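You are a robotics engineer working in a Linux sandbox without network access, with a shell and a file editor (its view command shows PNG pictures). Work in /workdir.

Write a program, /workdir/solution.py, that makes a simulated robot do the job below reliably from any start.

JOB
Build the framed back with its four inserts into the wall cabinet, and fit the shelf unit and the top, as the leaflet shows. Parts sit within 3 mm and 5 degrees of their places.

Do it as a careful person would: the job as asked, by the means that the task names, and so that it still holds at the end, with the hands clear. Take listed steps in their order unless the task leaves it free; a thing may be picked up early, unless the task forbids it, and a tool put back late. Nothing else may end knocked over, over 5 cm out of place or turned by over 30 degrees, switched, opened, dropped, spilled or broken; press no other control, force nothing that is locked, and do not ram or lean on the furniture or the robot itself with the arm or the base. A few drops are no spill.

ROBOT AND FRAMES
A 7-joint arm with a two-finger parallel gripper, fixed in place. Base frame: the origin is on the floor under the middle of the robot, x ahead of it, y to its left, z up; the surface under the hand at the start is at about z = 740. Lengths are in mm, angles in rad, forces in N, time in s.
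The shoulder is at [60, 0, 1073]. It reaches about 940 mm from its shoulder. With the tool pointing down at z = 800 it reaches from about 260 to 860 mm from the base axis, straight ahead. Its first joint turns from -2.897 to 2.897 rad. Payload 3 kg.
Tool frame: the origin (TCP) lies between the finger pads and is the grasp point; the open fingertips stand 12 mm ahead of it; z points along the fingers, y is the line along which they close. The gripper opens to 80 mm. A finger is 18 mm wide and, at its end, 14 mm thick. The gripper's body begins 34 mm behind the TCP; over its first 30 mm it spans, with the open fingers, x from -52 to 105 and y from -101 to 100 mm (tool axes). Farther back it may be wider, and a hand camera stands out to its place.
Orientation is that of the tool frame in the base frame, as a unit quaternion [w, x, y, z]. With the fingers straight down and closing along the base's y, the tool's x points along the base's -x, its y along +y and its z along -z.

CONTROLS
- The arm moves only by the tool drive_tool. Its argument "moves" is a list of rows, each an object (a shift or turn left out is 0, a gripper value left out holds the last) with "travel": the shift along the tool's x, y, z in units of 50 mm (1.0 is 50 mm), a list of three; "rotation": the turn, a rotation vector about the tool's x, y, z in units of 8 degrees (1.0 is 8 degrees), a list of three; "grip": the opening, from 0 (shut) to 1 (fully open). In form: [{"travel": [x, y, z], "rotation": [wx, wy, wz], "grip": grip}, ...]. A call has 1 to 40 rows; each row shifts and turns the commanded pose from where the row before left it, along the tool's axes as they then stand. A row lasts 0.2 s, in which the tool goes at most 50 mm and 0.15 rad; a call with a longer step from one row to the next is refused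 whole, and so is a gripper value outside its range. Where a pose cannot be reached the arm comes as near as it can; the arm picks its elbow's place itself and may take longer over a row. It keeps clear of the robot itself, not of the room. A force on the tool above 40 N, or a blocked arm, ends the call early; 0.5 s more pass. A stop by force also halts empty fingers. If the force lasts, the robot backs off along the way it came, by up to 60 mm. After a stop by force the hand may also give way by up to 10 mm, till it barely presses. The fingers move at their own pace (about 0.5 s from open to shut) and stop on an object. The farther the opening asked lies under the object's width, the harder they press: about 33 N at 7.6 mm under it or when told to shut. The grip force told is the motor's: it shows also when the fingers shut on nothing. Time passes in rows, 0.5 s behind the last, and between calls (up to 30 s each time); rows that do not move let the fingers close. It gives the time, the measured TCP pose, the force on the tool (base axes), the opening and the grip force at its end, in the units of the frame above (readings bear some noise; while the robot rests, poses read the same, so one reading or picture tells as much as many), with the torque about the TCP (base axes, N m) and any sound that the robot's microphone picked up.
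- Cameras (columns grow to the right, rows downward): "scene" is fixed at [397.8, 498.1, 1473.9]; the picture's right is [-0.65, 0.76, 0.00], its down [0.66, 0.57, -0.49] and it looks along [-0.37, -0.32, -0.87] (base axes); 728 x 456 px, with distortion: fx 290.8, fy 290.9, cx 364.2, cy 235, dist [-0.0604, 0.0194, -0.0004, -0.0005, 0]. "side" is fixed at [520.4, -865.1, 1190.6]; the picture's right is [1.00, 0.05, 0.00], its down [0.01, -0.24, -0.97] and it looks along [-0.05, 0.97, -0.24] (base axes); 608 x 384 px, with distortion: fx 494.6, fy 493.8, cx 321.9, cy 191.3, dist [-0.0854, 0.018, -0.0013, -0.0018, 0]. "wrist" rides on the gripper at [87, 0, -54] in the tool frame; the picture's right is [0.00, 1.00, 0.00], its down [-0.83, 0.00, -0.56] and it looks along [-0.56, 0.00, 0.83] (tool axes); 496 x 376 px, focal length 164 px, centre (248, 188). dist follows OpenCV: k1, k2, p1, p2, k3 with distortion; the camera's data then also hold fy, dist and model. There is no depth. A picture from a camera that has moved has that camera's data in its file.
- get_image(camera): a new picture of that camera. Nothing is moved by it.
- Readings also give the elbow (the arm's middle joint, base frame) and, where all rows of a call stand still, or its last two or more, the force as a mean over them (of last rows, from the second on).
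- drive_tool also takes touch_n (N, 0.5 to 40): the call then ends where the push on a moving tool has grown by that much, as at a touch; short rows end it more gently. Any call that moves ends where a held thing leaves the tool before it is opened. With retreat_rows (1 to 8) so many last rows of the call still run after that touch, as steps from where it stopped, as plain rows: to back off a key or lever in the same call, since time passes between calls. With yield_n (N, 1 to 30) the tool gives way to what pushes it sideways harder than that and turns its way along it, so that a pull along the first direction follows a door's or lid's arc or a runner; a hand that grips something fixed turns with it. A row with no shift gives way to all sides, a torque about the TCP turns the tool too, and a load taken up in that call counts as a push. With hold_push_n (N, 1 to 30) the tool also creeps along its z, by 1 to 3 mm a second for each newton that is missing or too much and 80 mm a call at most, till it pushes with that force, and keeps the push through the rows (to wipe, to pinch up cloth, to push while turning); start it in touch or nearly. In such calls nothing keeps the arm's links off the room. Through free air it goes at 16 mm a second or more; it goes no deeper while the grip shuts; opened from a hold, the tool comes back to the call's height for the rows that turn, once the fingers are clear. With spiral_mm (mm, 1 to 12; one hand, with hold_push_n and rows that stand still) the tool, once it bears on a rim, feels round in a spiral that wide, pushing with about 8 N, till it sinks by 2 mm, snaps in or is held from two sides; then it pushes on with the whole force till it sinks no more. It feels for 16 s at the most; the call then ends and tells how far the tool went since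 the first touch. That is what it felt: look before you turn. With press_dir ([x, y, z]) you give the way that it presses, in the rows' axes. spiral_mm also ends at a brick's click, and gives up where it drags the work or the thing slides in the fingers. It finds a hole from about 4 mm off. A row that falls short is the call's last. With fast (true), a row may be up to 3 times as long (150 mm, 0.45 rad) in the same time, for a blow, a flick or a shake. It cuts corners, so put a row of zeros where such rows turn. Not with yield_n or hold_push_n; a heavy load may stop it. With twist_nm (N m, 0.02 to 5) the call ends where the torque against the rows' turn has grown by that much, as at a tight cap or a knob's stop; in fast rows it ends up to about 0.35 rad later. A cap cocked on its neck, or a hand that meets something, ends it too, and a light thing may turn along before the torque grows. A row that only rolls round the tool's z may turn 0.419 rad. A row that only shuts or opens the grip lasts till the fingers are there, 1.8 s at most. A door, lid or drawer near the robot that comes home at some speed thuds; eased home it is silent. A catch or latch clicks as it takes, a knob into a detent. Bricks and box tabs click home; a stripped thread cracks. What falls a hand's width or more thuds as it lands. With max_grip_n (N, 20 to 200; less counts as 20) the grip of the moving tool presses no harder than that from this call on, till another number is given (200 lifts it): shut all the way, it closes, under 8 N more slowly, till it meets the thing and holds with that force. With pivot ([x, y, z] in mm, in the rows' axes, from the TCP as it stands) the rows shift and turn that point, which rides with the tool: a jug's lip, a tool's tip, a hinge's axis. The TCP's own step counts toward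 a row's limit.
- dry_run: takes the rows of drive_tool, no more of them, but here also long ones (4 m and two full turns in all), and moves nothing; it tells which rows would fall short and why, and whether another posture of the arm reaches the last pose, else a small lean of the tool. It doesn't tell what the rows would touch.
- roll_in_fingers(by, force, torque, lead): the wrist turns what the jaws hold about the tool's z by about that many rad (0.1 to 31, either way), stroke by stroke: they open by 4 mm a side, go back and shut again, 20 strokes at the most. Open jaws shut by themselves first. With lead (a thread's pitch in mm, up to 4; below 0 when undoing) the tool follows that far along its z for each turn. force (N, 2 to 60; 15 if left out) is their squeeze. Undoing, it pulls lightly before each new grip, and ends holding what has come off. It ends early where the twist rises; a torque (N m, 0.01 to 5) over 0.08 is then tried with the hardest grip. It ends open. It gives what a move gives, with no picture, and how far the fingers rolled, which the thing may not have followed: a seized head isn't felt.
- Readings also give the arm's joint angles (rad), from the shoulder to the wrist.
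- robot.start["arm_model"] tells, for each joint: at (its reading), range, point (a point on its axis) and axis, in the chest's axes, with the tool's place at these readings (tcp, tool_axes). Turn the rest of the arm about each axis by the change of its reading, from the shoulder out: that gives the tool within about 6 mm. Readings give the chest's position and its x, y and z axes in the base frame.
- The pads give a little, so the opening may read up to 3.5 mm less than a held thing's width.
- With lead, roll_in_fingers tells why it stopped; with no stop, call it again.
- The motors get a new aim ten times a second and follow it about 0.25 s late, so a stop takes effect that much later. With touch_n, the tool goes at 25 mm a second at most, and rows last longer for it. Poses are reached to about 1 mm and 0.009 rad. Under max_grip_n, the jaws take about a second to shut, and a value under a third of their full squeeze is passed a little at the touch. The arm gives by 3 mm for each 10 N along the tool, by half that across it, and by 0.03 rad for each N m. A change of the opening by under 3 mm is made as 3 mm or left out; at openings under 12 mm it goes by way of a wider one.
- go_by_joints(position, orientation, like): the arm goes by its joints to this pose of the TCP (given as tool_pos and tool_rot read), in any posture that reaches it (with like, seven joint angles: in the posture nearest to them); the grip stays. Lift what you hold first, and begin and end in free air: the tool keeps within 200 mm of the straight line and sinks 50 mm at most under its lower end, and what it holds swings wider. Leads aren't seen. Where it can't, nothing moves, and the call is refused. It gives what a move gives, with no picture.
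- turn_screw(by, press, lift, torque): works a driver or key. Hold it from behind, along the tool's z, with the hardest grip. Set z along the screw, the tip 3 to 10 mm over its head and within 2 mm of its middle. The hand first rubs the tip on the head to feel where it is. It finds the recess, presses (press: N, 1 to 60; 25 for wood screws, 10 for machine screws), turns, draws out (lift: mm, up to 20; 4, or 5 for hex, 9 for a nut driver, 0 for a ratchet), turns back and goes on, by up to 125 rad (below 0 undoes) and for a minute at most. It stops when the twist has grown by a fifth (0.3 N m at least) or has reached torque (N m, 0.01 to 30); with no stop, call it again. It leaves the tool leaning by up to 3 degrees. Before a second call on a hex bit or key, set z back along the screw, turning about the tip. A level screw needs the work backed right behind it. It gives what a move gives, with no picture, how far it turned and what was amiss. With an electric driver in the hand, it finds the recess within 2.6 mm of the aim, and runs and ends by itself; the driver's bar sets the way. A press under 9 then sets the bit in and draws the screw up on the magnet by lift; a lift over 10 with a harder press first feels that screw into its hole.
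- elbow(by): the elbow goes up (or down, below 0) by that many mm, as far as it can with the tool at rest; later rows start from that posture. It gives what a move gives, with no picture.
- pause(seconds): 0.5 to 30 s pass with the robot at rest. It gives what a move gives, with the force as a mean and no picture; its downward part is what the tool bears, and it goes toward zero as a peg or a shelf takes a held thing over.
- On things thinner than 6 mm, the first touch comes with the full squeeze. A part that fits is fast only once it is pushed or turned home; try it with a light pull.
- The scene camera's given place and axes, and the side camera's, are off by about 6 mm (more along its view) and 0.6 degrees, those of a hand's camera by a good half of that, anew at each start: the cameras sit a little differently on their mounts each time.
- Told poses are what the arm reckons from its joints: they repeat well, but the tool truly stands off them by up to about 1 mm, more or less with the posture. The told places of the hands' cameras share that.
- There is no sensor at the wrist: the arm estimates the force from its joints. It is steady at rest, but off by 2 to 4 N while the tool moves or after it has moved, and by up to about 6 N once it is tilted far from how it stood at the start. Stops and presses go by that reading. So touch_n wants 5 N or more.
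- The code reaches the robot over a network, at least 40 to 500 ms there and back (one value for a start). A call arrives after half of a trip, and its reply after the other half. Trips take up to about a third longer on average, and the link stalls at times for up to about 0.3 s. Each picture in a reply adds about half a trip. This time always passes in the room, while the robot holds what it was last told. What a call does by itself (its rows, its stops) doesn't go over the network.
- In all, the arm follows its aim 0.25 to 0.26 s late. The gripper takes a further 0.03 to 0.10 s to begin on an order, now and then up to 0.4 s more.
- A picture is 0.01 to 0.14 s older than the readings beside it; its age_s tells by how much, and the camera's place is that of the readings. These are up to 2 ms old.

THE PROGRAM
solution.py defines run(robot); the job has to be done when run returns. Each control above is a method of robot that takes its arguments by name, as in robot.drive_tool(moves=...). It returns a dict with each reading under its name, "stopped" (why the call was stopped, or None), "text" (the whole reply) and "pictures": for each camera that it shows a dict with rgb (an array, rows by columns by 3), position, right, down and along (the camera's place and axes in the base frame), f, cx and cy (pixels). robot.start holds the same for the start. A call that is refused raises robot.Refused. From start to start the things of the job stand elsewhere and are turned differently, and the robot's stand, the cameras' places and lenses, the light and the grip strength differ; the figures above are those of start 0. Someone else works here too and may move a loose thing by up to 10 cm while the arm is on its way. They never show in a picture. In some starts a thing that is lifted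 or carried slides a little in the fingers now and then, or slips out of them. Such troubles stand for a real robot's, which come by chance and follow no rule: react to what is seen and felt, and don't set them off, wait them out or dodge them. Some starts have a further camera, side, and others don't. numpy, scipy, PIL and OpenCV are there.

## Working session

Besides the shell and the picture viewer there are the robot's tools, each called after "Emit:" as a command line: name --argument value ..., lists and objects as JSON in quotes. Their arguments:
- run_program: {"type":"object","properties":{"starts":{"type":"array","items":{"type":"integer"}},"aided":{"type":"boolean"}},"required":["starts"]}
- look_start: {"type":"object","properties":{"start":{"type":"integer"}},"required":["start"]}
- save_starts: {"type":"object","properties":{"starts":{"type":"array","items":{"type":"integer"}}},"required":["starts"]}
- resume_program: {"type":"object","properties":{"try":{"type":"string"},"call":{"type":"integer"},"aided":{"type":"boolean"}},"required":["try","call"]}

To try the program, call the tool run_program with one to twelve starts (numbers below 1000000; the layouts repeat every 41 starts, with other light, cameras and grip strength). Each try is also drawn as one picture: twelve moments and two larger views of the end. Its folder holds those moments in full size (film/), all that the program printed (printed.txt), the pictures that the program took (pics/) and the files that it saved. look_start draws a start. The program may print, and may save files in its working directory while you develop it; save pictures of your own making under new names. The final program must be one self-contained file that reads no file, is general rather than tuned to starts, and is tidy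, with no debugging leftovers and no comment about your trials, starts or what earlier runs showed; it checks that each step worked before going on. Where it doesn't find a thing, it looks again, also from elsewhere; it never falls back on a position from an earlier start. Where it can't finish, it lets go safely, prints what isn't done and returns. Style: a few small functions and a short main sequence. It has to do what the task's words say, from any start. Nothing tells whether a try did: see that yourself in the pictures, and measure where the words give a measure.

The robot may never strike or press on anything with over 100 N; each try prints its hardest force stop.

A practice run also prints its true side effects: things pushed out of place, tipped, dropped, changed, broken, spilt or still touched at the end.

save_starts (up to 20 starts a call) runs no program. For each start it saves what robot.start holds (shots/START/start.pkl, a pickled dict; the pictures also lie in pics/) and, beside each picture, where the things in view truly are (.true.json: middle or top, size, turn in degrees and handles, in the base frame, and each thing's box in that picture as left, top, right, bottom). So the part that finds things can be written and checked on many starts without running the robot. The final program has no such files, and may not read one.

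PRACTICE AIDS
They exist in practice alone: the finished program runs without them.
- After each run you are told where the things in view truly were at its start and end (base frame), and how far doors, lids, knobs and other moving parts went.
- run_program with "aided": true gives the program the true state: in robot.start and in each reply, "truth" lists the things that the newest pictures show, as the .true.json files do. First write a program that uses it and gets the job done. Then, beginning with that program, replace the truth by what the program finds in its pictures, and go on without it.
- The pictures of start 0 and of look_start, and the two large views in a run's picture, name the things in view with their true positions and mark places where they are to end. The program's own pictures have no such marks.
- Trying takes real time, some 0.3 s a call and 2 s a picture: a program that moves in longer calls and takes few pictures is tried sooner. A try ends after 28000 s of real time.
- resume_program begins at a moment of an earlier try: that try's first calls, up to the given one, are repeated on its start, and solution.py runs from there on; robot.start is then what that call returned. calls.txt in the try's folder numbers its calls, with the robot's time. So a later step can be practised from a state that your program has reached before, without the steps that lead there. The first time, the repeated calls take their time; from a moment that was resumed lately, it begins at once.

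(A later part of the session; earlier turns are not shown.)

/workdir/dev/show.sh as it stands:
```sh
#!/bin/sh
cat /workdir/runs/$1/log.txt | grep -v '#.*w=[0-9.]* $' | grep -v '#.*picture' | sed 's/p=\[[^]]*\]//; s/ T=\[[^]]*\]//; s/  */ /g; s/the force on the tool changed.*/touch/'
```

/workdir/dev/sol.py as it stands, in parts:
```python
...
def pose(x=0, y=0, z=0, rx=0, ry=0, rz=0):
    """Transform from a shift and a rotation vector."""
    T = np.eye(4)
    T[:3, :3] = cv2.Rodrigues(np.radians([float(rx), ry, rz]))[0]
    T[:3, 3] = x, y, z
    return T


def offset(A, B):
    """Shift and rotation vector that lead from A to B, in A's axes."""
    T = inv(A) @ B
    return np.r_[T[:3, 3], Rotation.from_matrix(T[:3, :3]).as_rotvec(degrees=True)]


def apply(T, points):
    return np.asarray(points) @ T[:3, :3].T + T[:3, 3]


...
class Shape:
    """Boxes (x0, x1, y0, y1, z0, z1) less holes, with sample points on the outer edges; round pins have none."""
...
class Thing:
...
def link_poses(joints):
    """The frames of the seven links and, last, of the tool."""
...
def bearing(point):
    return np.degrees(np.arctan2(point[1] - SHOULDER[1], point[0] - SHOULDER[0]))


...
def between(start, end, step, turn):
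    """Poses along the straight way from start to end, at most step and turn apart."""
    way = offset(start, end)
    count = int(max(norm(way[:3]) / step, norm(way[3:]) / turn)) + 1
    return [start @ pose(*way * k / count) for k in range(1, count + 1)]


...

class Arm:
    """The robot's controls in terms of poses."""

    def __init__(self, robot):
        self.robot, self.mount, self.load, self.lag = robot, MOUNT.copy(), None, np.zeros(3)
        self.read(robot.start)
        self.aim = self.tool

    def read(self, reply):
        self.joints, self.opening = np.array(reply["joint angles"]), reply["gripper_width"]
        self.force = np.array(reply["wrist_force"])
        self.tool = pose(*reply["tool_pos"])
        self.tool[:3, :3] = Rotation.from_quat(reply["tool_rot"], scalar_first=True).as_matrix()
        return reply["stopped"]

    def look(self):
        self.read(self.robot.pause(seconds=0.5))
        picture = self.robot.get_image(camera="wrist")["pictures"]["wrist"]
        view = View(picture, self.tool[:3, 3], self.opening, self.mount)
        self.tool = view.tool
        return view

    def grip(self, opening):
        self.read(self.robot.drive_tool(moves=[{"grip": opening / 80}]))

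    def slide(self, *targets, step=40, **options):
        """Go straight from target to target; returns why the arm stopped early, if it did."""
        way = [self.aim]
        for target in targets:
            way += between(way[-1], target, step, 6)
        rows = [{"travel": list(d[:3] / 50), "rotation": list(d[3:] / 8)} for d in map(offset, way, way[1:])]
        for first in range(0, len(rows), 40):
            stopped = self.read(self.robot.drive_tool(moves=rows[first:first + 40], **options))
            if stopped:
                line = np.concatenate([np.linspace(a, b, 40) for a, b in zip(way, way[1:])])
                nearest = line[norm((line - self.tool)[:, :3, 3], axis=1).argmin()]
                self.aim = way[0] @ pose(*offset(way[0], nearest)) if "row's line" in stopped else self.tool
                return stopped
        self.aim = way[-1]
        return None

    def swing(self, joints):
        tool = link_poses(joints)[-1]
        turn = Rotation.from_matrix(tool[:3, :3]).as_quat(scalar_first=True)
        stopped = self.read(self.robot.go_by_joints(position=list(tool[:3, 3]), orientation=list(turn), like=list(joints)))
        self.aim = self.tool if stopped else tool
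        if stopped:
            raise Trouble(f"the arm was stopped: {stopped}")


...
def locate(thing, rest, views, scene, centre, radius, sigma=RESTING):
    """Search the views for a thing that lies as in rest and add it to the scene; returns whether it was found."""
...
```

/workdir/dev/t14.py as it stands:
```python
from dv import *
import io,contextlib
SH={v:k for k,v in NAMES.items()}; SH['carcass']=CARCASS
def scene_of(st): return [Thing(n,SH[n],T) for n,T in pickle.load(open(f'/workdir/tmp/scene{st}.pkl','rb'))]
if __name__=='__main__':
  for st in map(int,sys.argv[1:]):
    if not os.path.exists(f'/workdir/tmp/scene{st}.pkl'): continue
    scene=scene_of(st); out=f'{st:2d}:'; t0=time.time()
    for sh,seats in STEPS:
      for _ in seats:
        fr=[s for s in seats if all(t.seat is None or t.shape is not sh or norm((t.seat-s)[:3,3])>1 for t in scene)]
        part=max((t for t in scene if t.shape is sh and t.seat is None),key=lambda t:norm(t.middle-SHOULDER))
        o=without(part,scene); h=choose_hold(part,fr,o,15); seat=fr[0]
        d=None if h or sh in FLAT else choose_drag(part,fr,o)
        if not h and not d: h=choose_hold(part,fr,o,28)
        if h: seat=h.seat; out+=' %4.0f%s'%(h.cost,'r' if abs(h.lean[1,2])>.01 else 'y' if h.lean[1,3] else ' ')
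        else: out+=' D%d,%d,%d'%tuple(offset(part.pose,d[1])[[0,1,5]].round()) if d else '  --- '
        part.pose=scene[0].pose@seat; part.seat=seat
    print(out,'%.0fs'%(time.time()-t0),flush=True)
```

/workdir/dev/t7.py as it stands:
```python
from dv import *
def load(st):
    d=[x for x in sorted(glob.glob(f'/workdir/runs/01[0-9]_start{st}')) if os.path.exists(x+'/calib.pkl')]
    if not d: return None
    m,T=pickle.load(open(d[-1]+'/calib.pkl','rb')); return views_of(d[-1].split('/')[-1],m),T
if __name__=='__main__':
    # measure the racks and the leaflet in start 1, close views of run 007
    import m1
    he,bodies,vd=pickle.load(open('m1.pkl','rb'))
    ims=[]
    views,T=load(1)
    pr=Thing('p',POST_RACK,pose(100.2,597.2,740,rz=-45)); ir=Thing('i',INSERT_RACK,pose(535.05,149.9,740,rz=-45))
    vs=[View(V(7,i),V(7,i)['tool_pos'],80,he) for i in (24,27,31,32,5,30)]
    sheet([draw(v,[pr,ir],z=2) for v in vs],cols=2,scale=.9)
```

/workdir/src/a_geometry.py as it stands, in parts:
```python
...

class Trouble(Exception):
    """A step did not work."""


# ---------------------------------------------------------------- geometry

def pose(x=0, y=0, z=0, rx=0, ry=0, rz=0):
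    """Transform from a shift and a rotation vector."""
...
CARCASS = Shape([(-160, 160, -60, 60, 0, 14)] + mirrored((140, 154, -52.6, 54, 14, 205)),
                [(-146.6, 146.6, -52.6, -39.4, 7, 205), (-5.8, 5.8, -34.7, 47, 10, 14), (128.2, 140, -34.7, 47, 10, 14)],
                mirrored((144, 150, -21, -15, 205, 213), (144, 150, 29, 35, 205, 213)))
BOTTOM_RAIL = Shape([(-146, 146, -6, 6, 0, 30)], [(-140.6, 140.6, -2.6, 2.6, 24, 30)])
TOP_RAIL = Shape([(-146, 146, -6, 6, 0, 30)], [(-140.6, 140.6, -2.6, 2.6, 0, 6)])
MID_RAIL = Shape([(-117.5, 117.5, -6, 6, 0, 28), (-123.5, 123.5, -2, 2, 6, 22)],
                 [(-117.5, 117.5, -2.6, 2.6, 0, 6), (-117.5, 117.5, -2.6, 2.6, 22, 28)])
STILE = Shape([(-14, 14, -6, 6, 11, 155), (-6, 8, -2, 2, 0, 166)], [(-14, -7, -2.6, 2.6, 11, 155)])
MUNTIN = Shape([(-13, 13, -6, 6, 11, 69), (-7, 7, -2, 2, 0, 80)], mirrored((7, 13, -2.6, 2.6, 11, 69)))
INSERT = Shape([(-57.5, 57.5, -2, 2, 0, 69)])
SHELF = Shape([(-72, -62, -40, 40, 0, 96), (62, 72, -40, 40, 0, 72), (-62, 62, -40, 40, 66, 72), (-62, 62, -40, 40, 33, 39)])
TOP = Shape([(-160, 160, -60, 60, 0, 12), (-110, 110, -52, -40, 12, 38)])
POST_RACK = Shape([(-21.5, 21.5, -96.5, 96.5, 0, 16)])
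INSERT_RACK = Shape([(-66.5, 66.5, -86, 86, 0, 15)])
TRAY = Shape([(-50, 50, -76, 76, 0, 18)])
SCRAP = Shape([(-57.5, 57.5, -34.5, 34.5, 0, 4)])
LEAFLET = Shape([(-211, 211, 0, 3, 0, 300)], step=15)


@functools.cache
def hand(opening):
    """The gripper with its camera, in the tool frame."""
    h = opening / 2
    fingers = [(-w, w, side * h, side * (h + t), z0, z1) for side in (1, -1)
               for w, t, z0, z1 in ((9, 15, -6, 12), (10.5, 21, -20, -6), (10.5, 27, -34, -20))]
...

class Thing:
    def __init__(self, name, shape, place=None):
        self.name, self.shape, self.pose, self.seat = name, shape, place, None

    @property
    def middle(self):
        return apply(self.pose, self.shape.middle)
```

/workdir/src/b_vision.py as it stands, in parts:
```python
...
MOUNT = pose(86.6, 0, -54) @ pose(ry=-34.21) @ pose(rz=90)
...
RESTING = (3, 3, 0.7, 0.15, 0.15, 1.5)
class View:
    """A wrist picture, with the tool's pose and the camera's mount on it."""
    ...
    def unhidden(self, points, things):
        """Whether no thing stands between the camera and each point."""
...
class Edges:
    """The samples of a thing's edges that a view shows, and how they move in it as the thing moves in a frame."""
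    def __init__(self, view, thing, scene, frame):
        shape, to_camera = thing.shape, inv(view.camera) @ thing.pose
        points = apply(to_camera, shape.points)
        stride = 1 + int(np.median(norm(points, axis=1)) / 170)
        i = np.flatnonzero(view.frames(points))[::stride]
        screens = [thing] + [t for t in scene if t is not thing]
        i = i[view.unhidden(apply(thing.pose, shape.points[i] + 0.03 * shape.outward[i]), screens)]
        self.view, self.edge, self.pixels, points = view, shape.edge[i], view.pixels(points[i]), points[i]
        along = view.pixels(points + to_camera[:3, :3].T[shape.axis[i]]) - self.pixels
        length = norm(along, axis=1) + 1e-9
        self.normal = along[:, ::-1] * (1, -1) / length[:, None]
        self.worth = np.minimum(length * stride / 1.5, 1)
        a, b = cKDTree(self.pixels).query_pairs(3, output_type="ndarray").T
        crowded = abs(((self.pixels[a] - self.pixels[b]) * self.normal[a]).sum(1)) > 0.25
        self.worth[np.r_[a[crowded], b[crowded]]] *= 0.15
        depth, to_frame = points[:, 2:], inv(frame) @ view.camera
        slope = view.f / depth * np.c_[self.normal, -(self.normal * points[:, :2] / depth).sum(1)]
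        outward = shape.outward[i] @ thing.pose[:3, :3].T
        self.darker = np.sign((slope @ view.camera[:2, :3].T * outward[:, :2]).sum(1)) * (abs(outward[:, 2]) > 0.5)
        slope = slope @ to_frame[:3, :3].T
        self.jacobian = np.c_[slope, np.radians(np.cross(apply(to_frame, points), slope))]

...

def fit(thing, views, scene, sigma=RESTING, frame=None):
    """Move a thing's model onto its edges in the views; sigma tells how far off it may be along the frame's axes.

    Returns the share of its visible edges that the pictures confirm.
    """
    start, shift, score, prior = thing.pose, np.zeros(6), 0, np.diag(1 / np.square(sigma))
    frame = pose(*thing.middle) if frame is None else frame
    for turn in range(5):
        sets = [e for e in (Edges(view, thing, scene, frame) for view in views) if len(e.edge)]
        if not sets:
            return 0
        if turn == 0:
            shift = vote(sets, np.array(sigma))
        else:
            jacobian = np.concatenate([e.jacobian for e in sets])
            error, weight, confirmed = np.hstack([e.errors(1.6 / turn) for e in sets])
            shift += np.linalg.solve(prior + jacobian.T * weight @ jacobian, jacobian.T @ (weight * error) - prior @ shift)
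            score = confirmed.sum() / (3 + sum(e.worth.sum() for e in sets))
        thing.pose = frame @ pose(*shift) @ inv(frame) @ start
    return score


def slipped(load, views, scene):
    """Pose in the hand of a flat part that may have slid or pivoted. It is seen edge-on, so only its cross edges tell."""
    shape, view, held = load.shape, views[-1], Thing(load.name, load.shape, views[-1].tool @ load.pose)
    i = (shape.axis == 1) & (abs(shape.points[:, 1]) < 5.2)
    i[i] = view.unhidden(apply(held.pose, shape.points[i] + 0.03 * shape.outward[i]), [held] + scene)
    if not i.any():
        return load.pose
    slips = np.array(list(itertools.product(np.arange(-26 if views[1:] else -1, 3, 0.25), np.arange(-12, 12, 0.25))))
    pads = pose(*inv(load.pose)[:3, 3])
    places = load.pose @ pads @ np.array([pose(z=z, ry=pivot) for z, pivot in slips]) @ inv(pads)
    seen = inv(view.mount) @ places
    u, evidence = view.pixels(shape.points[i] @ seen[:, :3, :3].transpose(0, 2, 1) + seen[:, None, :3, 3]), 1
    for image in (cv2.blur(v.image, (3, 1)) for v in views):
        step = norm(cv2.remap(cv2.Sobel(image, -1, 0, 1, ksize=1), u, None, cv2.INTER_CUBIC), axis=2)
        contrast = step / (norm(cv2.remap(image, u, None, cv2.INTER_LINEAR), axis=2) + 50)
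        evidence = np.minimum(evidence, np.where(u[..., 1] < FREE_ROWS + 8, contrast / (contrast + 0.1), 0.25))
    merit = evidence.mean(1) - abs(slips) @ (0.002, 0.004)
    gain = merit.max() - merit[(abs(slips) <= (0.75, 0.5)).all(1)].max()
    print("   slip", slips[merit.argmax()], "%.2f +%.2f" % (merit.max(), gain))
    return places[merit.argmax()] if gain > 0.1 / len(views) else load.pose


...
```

View /workdir/tmp/a.png

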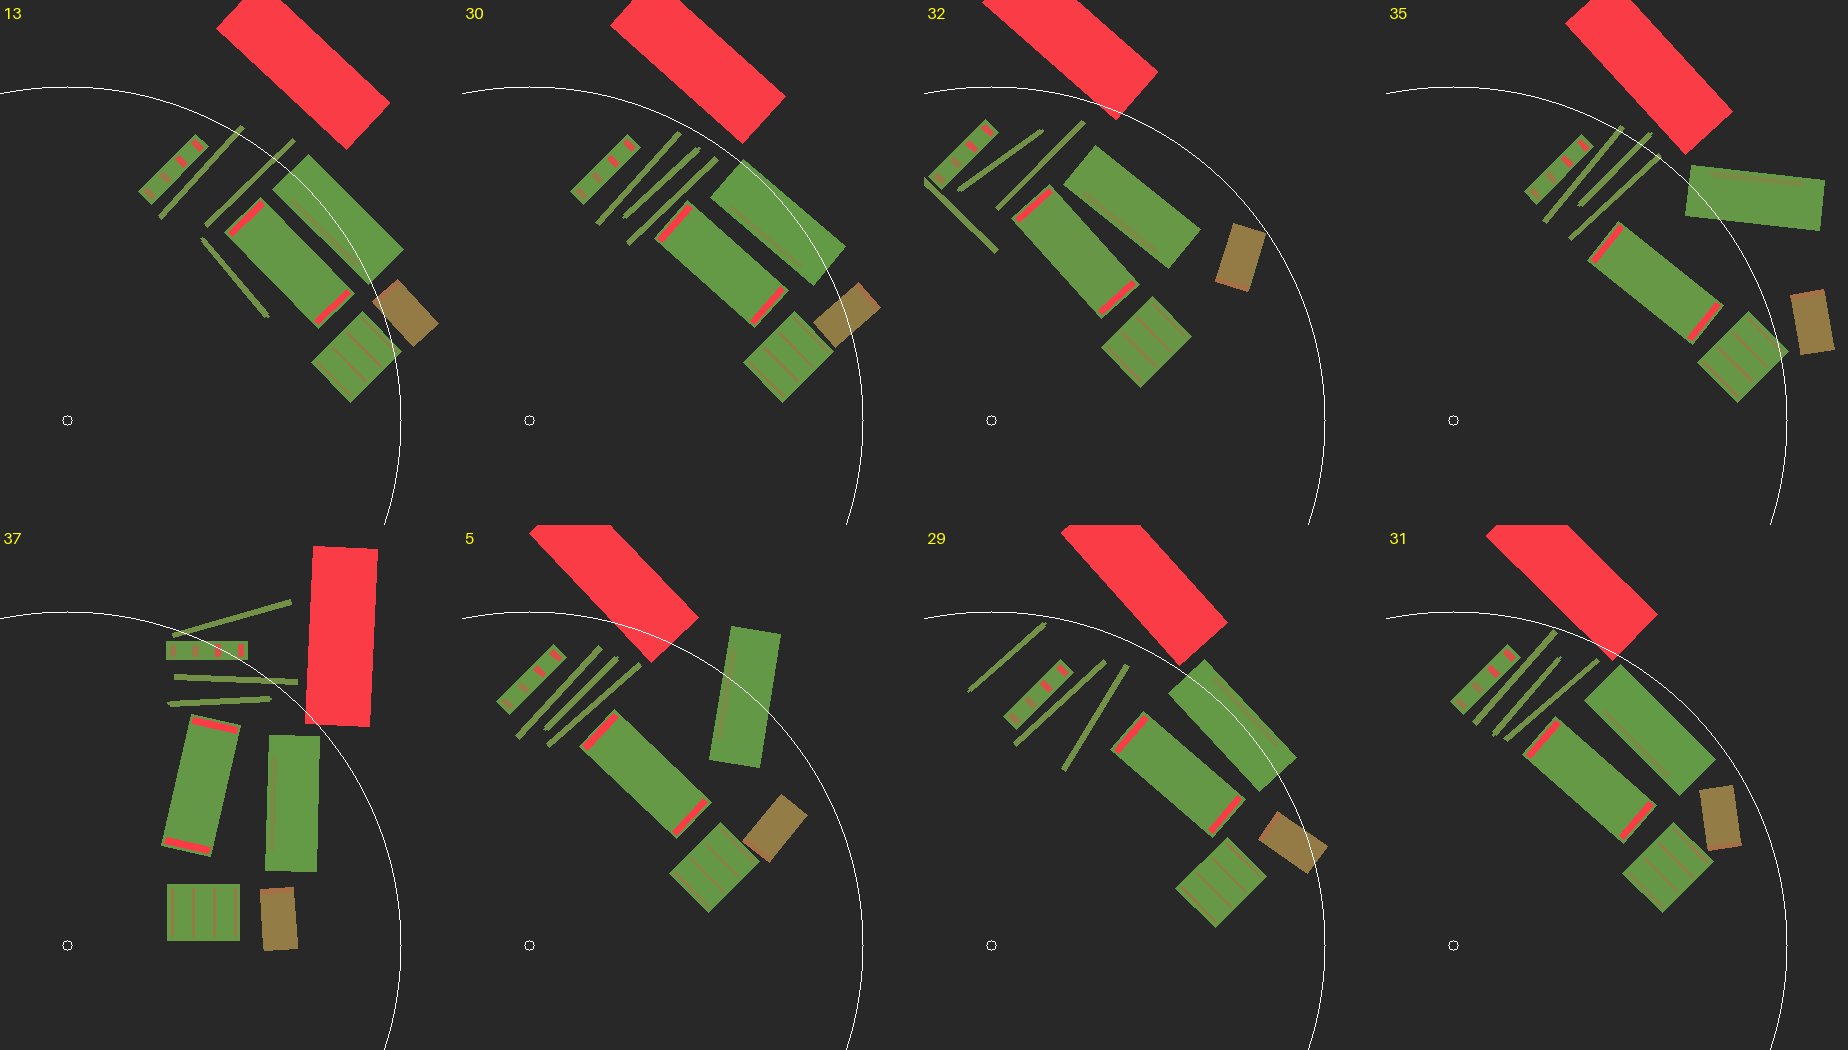

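```bash
cd /workdir/dev
cat > t25.py <<'E'
from t14 import *
from t7 import load
TR=Shape([(-50, 50, -76, 76, 0, 18)])
for st in map(int,sys.argv[1:]):
    if not os.path.exists(f'/workdir/tmp/scene{st}.pkl'): continue
    sc=scene_of(st); views=load(st)[0]; rack=[t for t in sc if t.shape is INSERT_RACK][0]; out=f'{st}:'
    R=rack.pose if apply(inv(rack.pose),sc[0].middle)[1]>0 else rack.pose@pose(rz=180)
    for sh in (TR,SCRAP):
        t=Thing('x',sh); f=io.StringIO(); t0=time.time()
        centre = apply(pose(*sc[0].middle, rz=bearing(sc[0].middle)), (150, 0, 0))
        with contextlib.redirect_stdout(f): ok=locate(t,pose(z=BENCH),views,sc,centre,700)
        m=sorted([tuple(map(float,l.split()[-1:-3:-1])) for l in f.getvalue().splitlines()])[::-1][:3]
        out+=f' | {offset(R,t.pose)[[0,1,5]].round() if ok else None} {m} {time.time()-t0:.0f}s'
    print(out,flush=True)
E
(python t25.py $(seq 0 4 39) > ../tmp/p0.txt &  python t25.py $(seq 1 4 39) > ../tmp/p1.txt; wait); sort -n ../tmp/p0.txt ../tmp/p1.txt
```

```text
0: | None [(0.54, 0.27), (0.5, 0.27), (0.45, 0.26)] 1s | [ -28. -338.  157.] [(1.25, 0.39), (1.24, 0.39)] 1s
1: | [-147.    1.    0.] [(0.88, 0.32), (0.86, 0.32), (0.79, 0.27)] 1s | [   0. -293.  180.] [(1.52, 0.58)] 1s
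4: | None [(0.73, 0.27), (0.72, 0.27)] 1s | [  0. 294.  -0.] [(1.39, 0.51), (1.39, 0.51)] 1s
5: | [146.  -1.   0.] [(0.89, 0.32), (0.88, 0.32)] 1s | [ -0. 293.   0.] [(1.44, 0.53)] 1s
8: | None [(0.78, 0.28), (0.78, 0.28), (0.45, 0.26)] 1s | [  -0. -294.   -0.] [(1.45, 0.5)] 1s
9: | [ 147.   -1. -179.] [(0.86, 0.32), (0.84, 0.32), (0.83, 0.29)] 1s | [ -0. 294.  -0.] [(1.44, 0.5)] 1s
12: | [ 147.   -2. -179.] [(0.91, 0.35), (0.91, 0.35)] 1s | [  0. 293.   0.] [(1.46, 0.53)] 1s
13: | None [] 1s | [   0.  294. -180.] [(1.39, 0.5), (1.39, 0.5)] 1s
16: | None [(0.66, 0.29), (0.65, 0.29)] 1s | [ -0. 293.   0.] [(1.41, 0.51), (1.41, 0.51)] 1s
17: | None [(0.77, 0.28), (0.76, 0.28), (0.52, 0.28)] 1s | [  0. 293.  -0.] [(1.39, 0.48)] 1s
20: | [148.  -2. 180.] [(0.84, 0.27), (0.81, 0.27), (0.5, 0.26)] 1s | [ -1. 293.   0.] [(1.46, 0.56)] 1s
21: | [147.  -2.   1.] [(0.88, 0.33), (0.88, 0.33)] 1s | [ -1. 293.  -0.] [(1.48, 0.58), (1.48, 0.58)] 1s
24: | None [(0.71, 0.26), (0.71, 0.26), (0.52, 0.26)] 1s | [  -0. -293.   -0.] [(1.36, 0.45), (1.35, 0.45)] 1s
25: | [-146.    1.  180.] [(0.84, 0.32), (0.82, 0.32)] 1s | [ 505. -302. -177.] [(1.08, 0.36), (1.07, 0.36), (0.62, 0.3)] 1s
29: | [149.  -4.   1.] [(0.87, 0.28), (0.87, 0.28)] 1s | [ -0. 293.   0.] [(1.42, 0.5)] 1s
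32: | None [(0.67, 0.29), (0.66, 0.29)] 1s | [-126.  220.   96.] [(1.37, 0.42)] 1s
36: | [ 150.   -3. -179.] [(0.81, 0.28), (0.8, 0.28)] 1s | [ -0. 293. 180.] [(1.4, 0.48)] 1s
37: | None [(0.5, 0.29), (0.5, 0.29)] 1s | [   0. -293.  180.] [(1.41, 0.5)] 1s
```

```bash
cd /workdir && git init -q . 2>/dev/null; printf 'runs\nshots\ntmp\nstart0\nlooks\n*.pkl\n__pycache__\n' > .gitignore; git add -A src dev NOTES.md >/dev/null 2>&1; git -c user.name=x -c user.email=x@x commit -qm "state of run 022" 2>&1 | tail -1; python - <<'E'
import re
def sub(f,a,b):
    s=open(f).read(); assert s.count(a)==1,(f,a,s.count(a)); open(f,'w').write(s.replace(a,b))
f='src/a_geometry.py'
sub(f,'''class Trouble(Exception):
    """A step did not work."""
''','''class Trouble(Exception):
    """A step did not work."""


class Dropped(Trouble):
    """The load has left the fingers."""
''')
sub(f,"POST_RACK = Shape([(-21.5, 21.5, -96.5, 96.5, 0, 16)])","POST_RACK = Shape([(-22, 22, -97, 97, 0, 16)])")
sub(f,"INSERT_RACK = Shape([(-66.5, 66.5, -86, 86, 0, 15)])\nTRAY = Shape([(-50, 50, -76, 76, 0, 18)])\n","INSERT_RACK = Shape([(-66.7, 66.7, -86.2, 86.2, 0, 15)])\n")
sub(f,'''class Thing:
    def __init__(self, name, shape, place=None):
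        self.name, self.shape, self.pose, self.seat = name, shape, place, None

    @property
    def middle(self):
        return apply(self.pose, self.shape.middle)
''','''class Thing:
    """A shape with a place in the room or, if it has a carrier (a rack, the carcass, the arm), on that."""

    def __init__(self, shape, place=None, carrier=None):
        self.shape, self.place, self.carrier = shape, place, carrier

    @property
    def pose(self):
        return self.carrier.pose @ self.place if self.carrier else self.place

    @pose.setter
    def pose(self, value):
        self.place = inv(self.carrier.pose) @ value if self.carrier else value

    @property
    def middle(self):
        return apply(self.pose, self.shape.middle)

    @property
    def name(self):
        return NAMES.get(self.shape)


def without(part, scene):
    return [thing for thing in scene if thing is not part]


def riders(carrier, scene):
    return [thing for thing in scene if thing.carrier is carrier]
''')
sub(f,'''LEAFLET = Shape([(-211, 211, 0, 3, 0, 300)], step=15)
''','''LEAFLET = Shape([(-211, 211, 0, 3, 0, 300)], step=15)
NAMES = {CARCASS: "carcass", BOTTOM_RAIL: "bottom rail", TOP_RAIL: "top rail", MID_RAIL: "middle rail", STILE: "stile",
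         MUNTIN: "muntin", INSERT: "insert", SHELF: "shelf unit", TOP: "top", POST_RACK: "post rack",
         INSERT_RACK: "insert rack", SCRAP: "split insert", LEAFLET: "leaflet"}
RAILS = BOTTOM_RAIL, MID_RAIL, TOP_RAIL
FLAT = STILE, MUNTIN, INSERT
SYMMETRIC = *RAILS, MUNTIN, INSERT, INSERT_RACK, SCRAP
''')
for f in ('b_vision','c_arm','d_survey','e_planning'):
    f=f'src/{f}.py'; s=open(f).read()
    s=re.sub(r'Thing\((?:"\w+"|\w+\.name|NAMES\[\w+\]), ','Thing(',s); open(f,'w').write(s)
E
grep -n "Thing(" src/[b-e]*.py
```

```text
bash: line 247: git: command not found
src/b_vision.py:148:    shape, view, held = load.shape, views[-1], Thing(load.shape, views[-1].tool @ load.pose)
src/c_arm.py:81:    moving = [Thing(hand(round(opening)), tool)] + ([Thing(load.shape, tool @ load.pose)] if load else [])
src/d_survey.py:23:            twin = Thing(CARCASS, carcass.pose)
src/d_survey.py:57:            twin = Thing(thing.shape, middle @ pose(rz=turn) @ inv(middle) @ place)
src/d_survey.py:92:        thing = Thing(filled(shape, contents) if contents else shape)
src/d_survey.py:96:            scene += [Thing(part, thing.pose @ place) for part, place in contents]
src/d_survey.py:104:    azimuth, scene, carcass = bearing(arm.tool[:3, 3]), [], Thing(CARCASS)
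src/e_planning.py:31:        if gap(Thing(hand(ajar(shape)), grasp), Thing(shape, np.eye(4))) > 2:
src/e_planning.py:91:        way = [Thing(part.shape, T) for T in between(part.pose, part.pose @ pose(x, y, rz=turn), 12, 5)]
```

```bash
cd /workdir && mkdir -p bak && cp dev/sol.py bak/sol022.py && python - <<'E'
def sub(f,a,b):
    s=open(f).read(); assert s.count(a)==1,(f,a,s.count(a)); open(f,'w').write(s.replace(a,b))
f='src/b_vision.py'
sub(f,"screens = [thing] + [t for t in scene if t is not thing]","screens = [thing] + without(thing, scene)")
sub(f,'''def fit(thing, views, scene, sigma=RESTING, frame=None):
    """Move a thing's model onto its edges in the views; sigma tells how far off it may be along the frame's axes.

    Returns the share of its visible edges that the pictures confirm.
    """''','''def fit(thing, views, scene, sigma=RESTING, frame=None, carried=()):
    """Move a thing's model onto its edges in the views; sigma tells how far off it may be along the frame's axes.

    The edges of things that it carries may help. Returns the share of the visible edges that the pictures confirm.
    """''')
sub(f,"sets = [e for e in (Edges(view, thing, scene, frame) for view in views) if len(e.edge)]",
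 "sets = [e for view in views for t in (thing, *carried) if len((e := Edges(view, t, scene, frame)).edge)]")
sub(f,'''    shape, view, held = load.shape, views[-1], Thing(load.shape, views[-1].tool @ load.pose)
''','''    shape, view = load.shape, views[-1]
''')
sub(f,"view.unhidden(apply(held.pose, shape.points[i] + 0.03 * shape.outward[i]), [held] + scene)","view.unhidden(apply(load.pose, shape.points[i] + 0.03 * shape.outward[i]), [load] + scene)")
sub(f,'''        return load.pose
    slips''','''        return load.place
    slips''')
sub(f,"np.arange(-26 if views[1:] else -1, 3, 0.25)","np.arange(-26 if views[1:] else -1, 1.3, 0.25)")
sub(f,'''    pads = pose(*inv(load.pose)[:3, 3])
    places = load.pose @ pads''','''    pads = pose(*inv(load.place)[:3, 3])
    places = load.place @ pads''')
sub(f,"if gain > 0.1 / len(views) else load.pose","if gain > 0.1 / len(views) else load.place")
f='src/c_arm.py'
sub(f,"Thing(load.shape, tool @ load.pose)","Thing(load.shape, tool @ load.place)")
s=open(f).read(); s=s[:s.index('class Arm:')]+'''class Arm:
    """The robot's controls in terms of poses: pose is where the tool is, aim where it was told to be."""

    def __init__(self, robot):
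        self.robot, self.mount, self.load, self.lag = robot, MOUNT.copy(), None, np.zeros(3)
        self.read(robot.start)
        self.aim = self.pose

    def read(self, reply):
        self.joints, self.opening = np.array(reply["joint angles"]), reply["gripper_width"]
        self.pose = pose(*reply["tool_pos"])
        self.pose[:3, :3] = Rotation.from_quat(reply["tool_rot"], scalar_first=True).as_matrix()
        if self.load and (self.opening < 1.5 or "left" in (reply["stopped"] or "")):
            self.aim = self.pose
            raise Dropped(f"the {self.load.name} slipped out of the fingers")
        return reply["stopped"]

    def look(self):
        self.read(self.robot.pause(seconds=0.5))
        picture = self.robot.get_image(camera="wrist")["pictures"]["wrist"]
        view = View(picture, self.pose[:3, 3], self.opening, self.mount)
        self.pose = view.tool
        return view

    def grip(self, opening):
        self.read(self.robot.drive_tool(moves=[{"grip": opening / 80}]))

    def slide(self, *targets, step=40, **options):
        """Go straight from target to target; returns why the arm stopped early, if it did."""
        way = [self.aim]
        for target in targets:
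            way += between(way[-1], target, step, 6)
        rows = [{"travel": list(d[:3] / 50), "rotation": list(d[3:] / 8)} for d in map(offset, way, way[1:])]
        for first in range(0, len(rows), 40):
            stopped = self.read(self.robot.drive_tool(moves=rows[first:first + 40], **options))
            if stopped:
                line = np.concatenate([np.linspace(a, b, 40) for a, b in zip(way, way[1:])])
                nearest = line[norm((line - self.pose)[:, :3, 3], axis=1).argmin()]
                self.aim = way[0] @ pose(*offset(way[0], nearest)) if "row's line" in stopped else self.pose
                return stopped
        self.aim = way[-1]
        return None

    def swing(self, joints):
        """Go to a posture by the joints, in shorter swings if the robot refuses a long one."""
        tool = link_poses(joints)[-1]
        turn = Rotation.from_matrix(tool[:3, :3]).as_quat(scalar_first=True)
        try:
            stopped = self.read(self.robot.go_by_joints(position=list(tool[:3, 3]), orientation=list(turn), like=list(joints)))
        except self.robot.Refused as refusal:
            if abs(joints - self.joints).max() < 0.8:
                raise Trouble(f"the arm cannot go there: {refusal}") from None
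            self.swing((self.joints + joints) / 2)
            return self.swing(joints)
        self.aim = self.pose if stopped else tool
        if stopped:
            raise Trouble(f"the arm was stopped: {stopped}")


'''
open(f,'w').write(s)
E
grep -h "stopped in\|stopped" runs/02*/log.txt | sed 's/.*w=[0-9.]* //' | sed 's/[0-9]\+/N/g' | sort | uniq -c; python - <<'E'
import sys; sys.path.insert(0,'/workdir/dev')
import rec,collections,re,glob
c=collections.Counter()
for d in glob.glob('/workdir/runs/0[12]*'):
    try: L=rec.load(d)
    except Exception: continue
    for n,kw,r in L:
        m=r if isinstance(r,str) else r.get('stopped')
        if m: c[re.sub(r'-?[0-9.]+','N',m)]+=1
for k,v in c.items(): print(v,k)
E
```

```text
      3 stopped in row N: the force on the tool changed by as much 
    105 stopped in row N: the force on the tool changed by as much a
116 stopped in row N: the force on the tool changed by as much as was asked; the commanded pose now lies on the row's line, as far along as the tool got
4 it found no way there; nothing moved
```

```bash
cd /workdir && ls -la src bak && grep -n "arm\.tool\|load\.pose\|\.seat\b" src/*.py | cut -c1-120 | head -60; tail -30 src/c_arm.py
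```

```text
bak:
total 60
drwxr-xr-x  2 agent agent  4096 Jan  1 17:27 .
drwxr-xr-x 10 agent agent  4096 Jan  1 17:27 ..
-rw-r--r--  1 agent agent 50979 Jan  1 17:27 sol022.py

src:
total 72
drwxr-xr-x  2 agent agent  4096 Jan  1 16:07 .
drwxr-xr-x 10 agent agent  4096 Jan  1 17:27 ..
-rw-r--r--  1 agent agent  6812 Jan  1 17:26 a_geometry.py
-rw-r--r--  1 agent agent 13029 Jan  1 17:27 b_vision.py
-rw-r--r--  1 agent agent  7530 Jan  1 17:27 c_arm.py
-rw-r--r--  1 agent agent  6079 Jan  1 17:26 d_survey.py
-rw-r--r--  1 agent agent  6600 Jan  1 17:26 e_planning.py
-rw-r--r--  1 agent agent 12458 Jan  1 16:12 f_handling.py
src/b_vision.py:150:    i[i] = view.unhidden(apply(load.pose, shape.points[i] + 0.03 * shape.outward[i]), [load] + scene
src/d_survey.py:104:    azimuth, scene, carcass = bearing(arm.tool[:3, 3]), [], Thing(CARCASS)
src/d_survey.py:105:    arm.slide(pose(z=max(0, BENCH + 390 - arm.tool[2, 3])) @ arm.aim)
src/f_handling.py:23:    held = arm.load.pose if arm.load else np.eye(4)
src/f_handling.py:26:        arm.lag = (arm.lag + 0.6 * (target - arm.tool @ held)[:3, 3]).clip(-1, 1) * (1, 1, 0)
src/f_handling.py:46:        load.pose = slipped(load, views, scene)
src/f_handling.py:47:    held = Thing(load.name, load.shape, arm.tool @ load.pose)
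src/f_handling.py:48:    pads = held.pose @ pose(*inv(load.pose)[:3, 3])
src/f_handling.py:51:        print("   held %.2f" % score, offset(arm.tool @ load.pose, held.pose))
src/f_handling.py:56:    load.pose = inv(arm.tool) @ held.pose
src/f_handling.py:66:        if thing.seat is not None:
src/f_handling.py:67:            thing.pose = carcass.pose @ thing.seat
src/f_handling.py:107:        missed = offset(part.pose @ hold.grasp @ hold.lean, arm.tool)
src/f_handling.py:121:    part.pose, arm.load = arm.tool @ arm.load.pose, None
src/f_handling.py:123:    arm.slide(raised(arm.tool, 30), step=10)
src/f_handling.py:140:            arm.slide(raised(drag[1], 0.5) @ inv(arm.load.pose), step=6, touch_n=10)
src/f_handling.py:146:            return hold.seat
src/f_handling.py:183:    return apply(inv(carcass.pose @ seat) @ arm.tool @ arm.load.pose, corners)[:, 2].max()
src/f_handling.py:198:            off = misplaced(arm.tool @ arm.load.pose, seat, carcass)
src/f_handling.py:210:    start = waypoint(carcass, seat, *way[0][0]) @ inv(arm.load.pose)
src/f_handling.py:216:    arm.slide(waypoint(carcass, seat, *way[0][0]) @ inv(arm.load.pose), step=25, touch_n=10)
src/f_handling.py:223:            print("   end", misplaced(arm.tool @ arm.load.pose, seat, carcass), "left %.1f" % left
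src/f_handling.py:237:        tool = carcass.pose @ pose(part.seat[0, 3] / 2, BACK, 270, rz=heading) @ pose(x=-90, ry=pi
src/f_handling.py:244:        if thing.seat is not None:
src/f_handling.py:247:            if thing is part or score < 0.5 or abs(misplaced(twin.pose, thing.seat, carcass)).max(
src/f_handling.py:248:                print("   seen", thing.name, "%.2f" % score, misplaced(twin.pose, thing.seat, carc
src/f_handling.py:253:    part = max((t for t in scene if t.shape is shape and t.seat is None), key=lambda t: norm(t.mid
src/f_handling.py:257:    part.seat = seat
src/f_handling.py:262:    return [seat for seat in seats if all(t.seat is None or norm((t.seat - seat)[:3, 3]) > 1 for t
        way = [self.aim]
        for target in targets:
            way += between(way[-1], target, step, 6)
        rows = [{"travel": list(d[:3] / 50), "rotation": list(d[3:] / 8)} for d in map(offset, way, way[1:])]
        for first in range(0, len(rows), 40):
            stopped = self.read(self.robot.drive_tool(moves=rows[first:first + 40], **options))
            if stopped:
                line = np.concatenate([np.linspace(a, b, 40) for a, b in zip(way, way[1:])])
                nearest = line[norm((line - self.pose)[:, :3, 3], axis=1).argmin()]
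                self.aim = way[0] @ pose(*offset(way[0], nearest)) if "row's line" in stopped else self.pose
                return stopped
        self.aim = way[-1]
        return None

    def swing(self, joints):
        """Go to a posture by the joints, in shorter swings if the robot refuses a long one."""
        tool = link_poses(joints)[-1]
        turn = Rotation.from_matrix(tool[:3, :3]).as_quat(scalar_first=True)
        try:
            stopped = self.read(self.robot.go_by_joints(position=list(tool[:3, 3]), orientation=list(turn), like=list(joints)))
        except self.robot.Refused as refusal:
            if abs(joints - self.joints).max() < 0.8:
                raise Trouble(f"the arm cannot go there: {refusal}") from None
            self.swing((self.joints + joints) / 2)
            return self.swing(joints)
        self.aim = self.pose if stopped else tool
        if stopped:
            raise Trouble(f"the arm was stopped: {stopped}")
```

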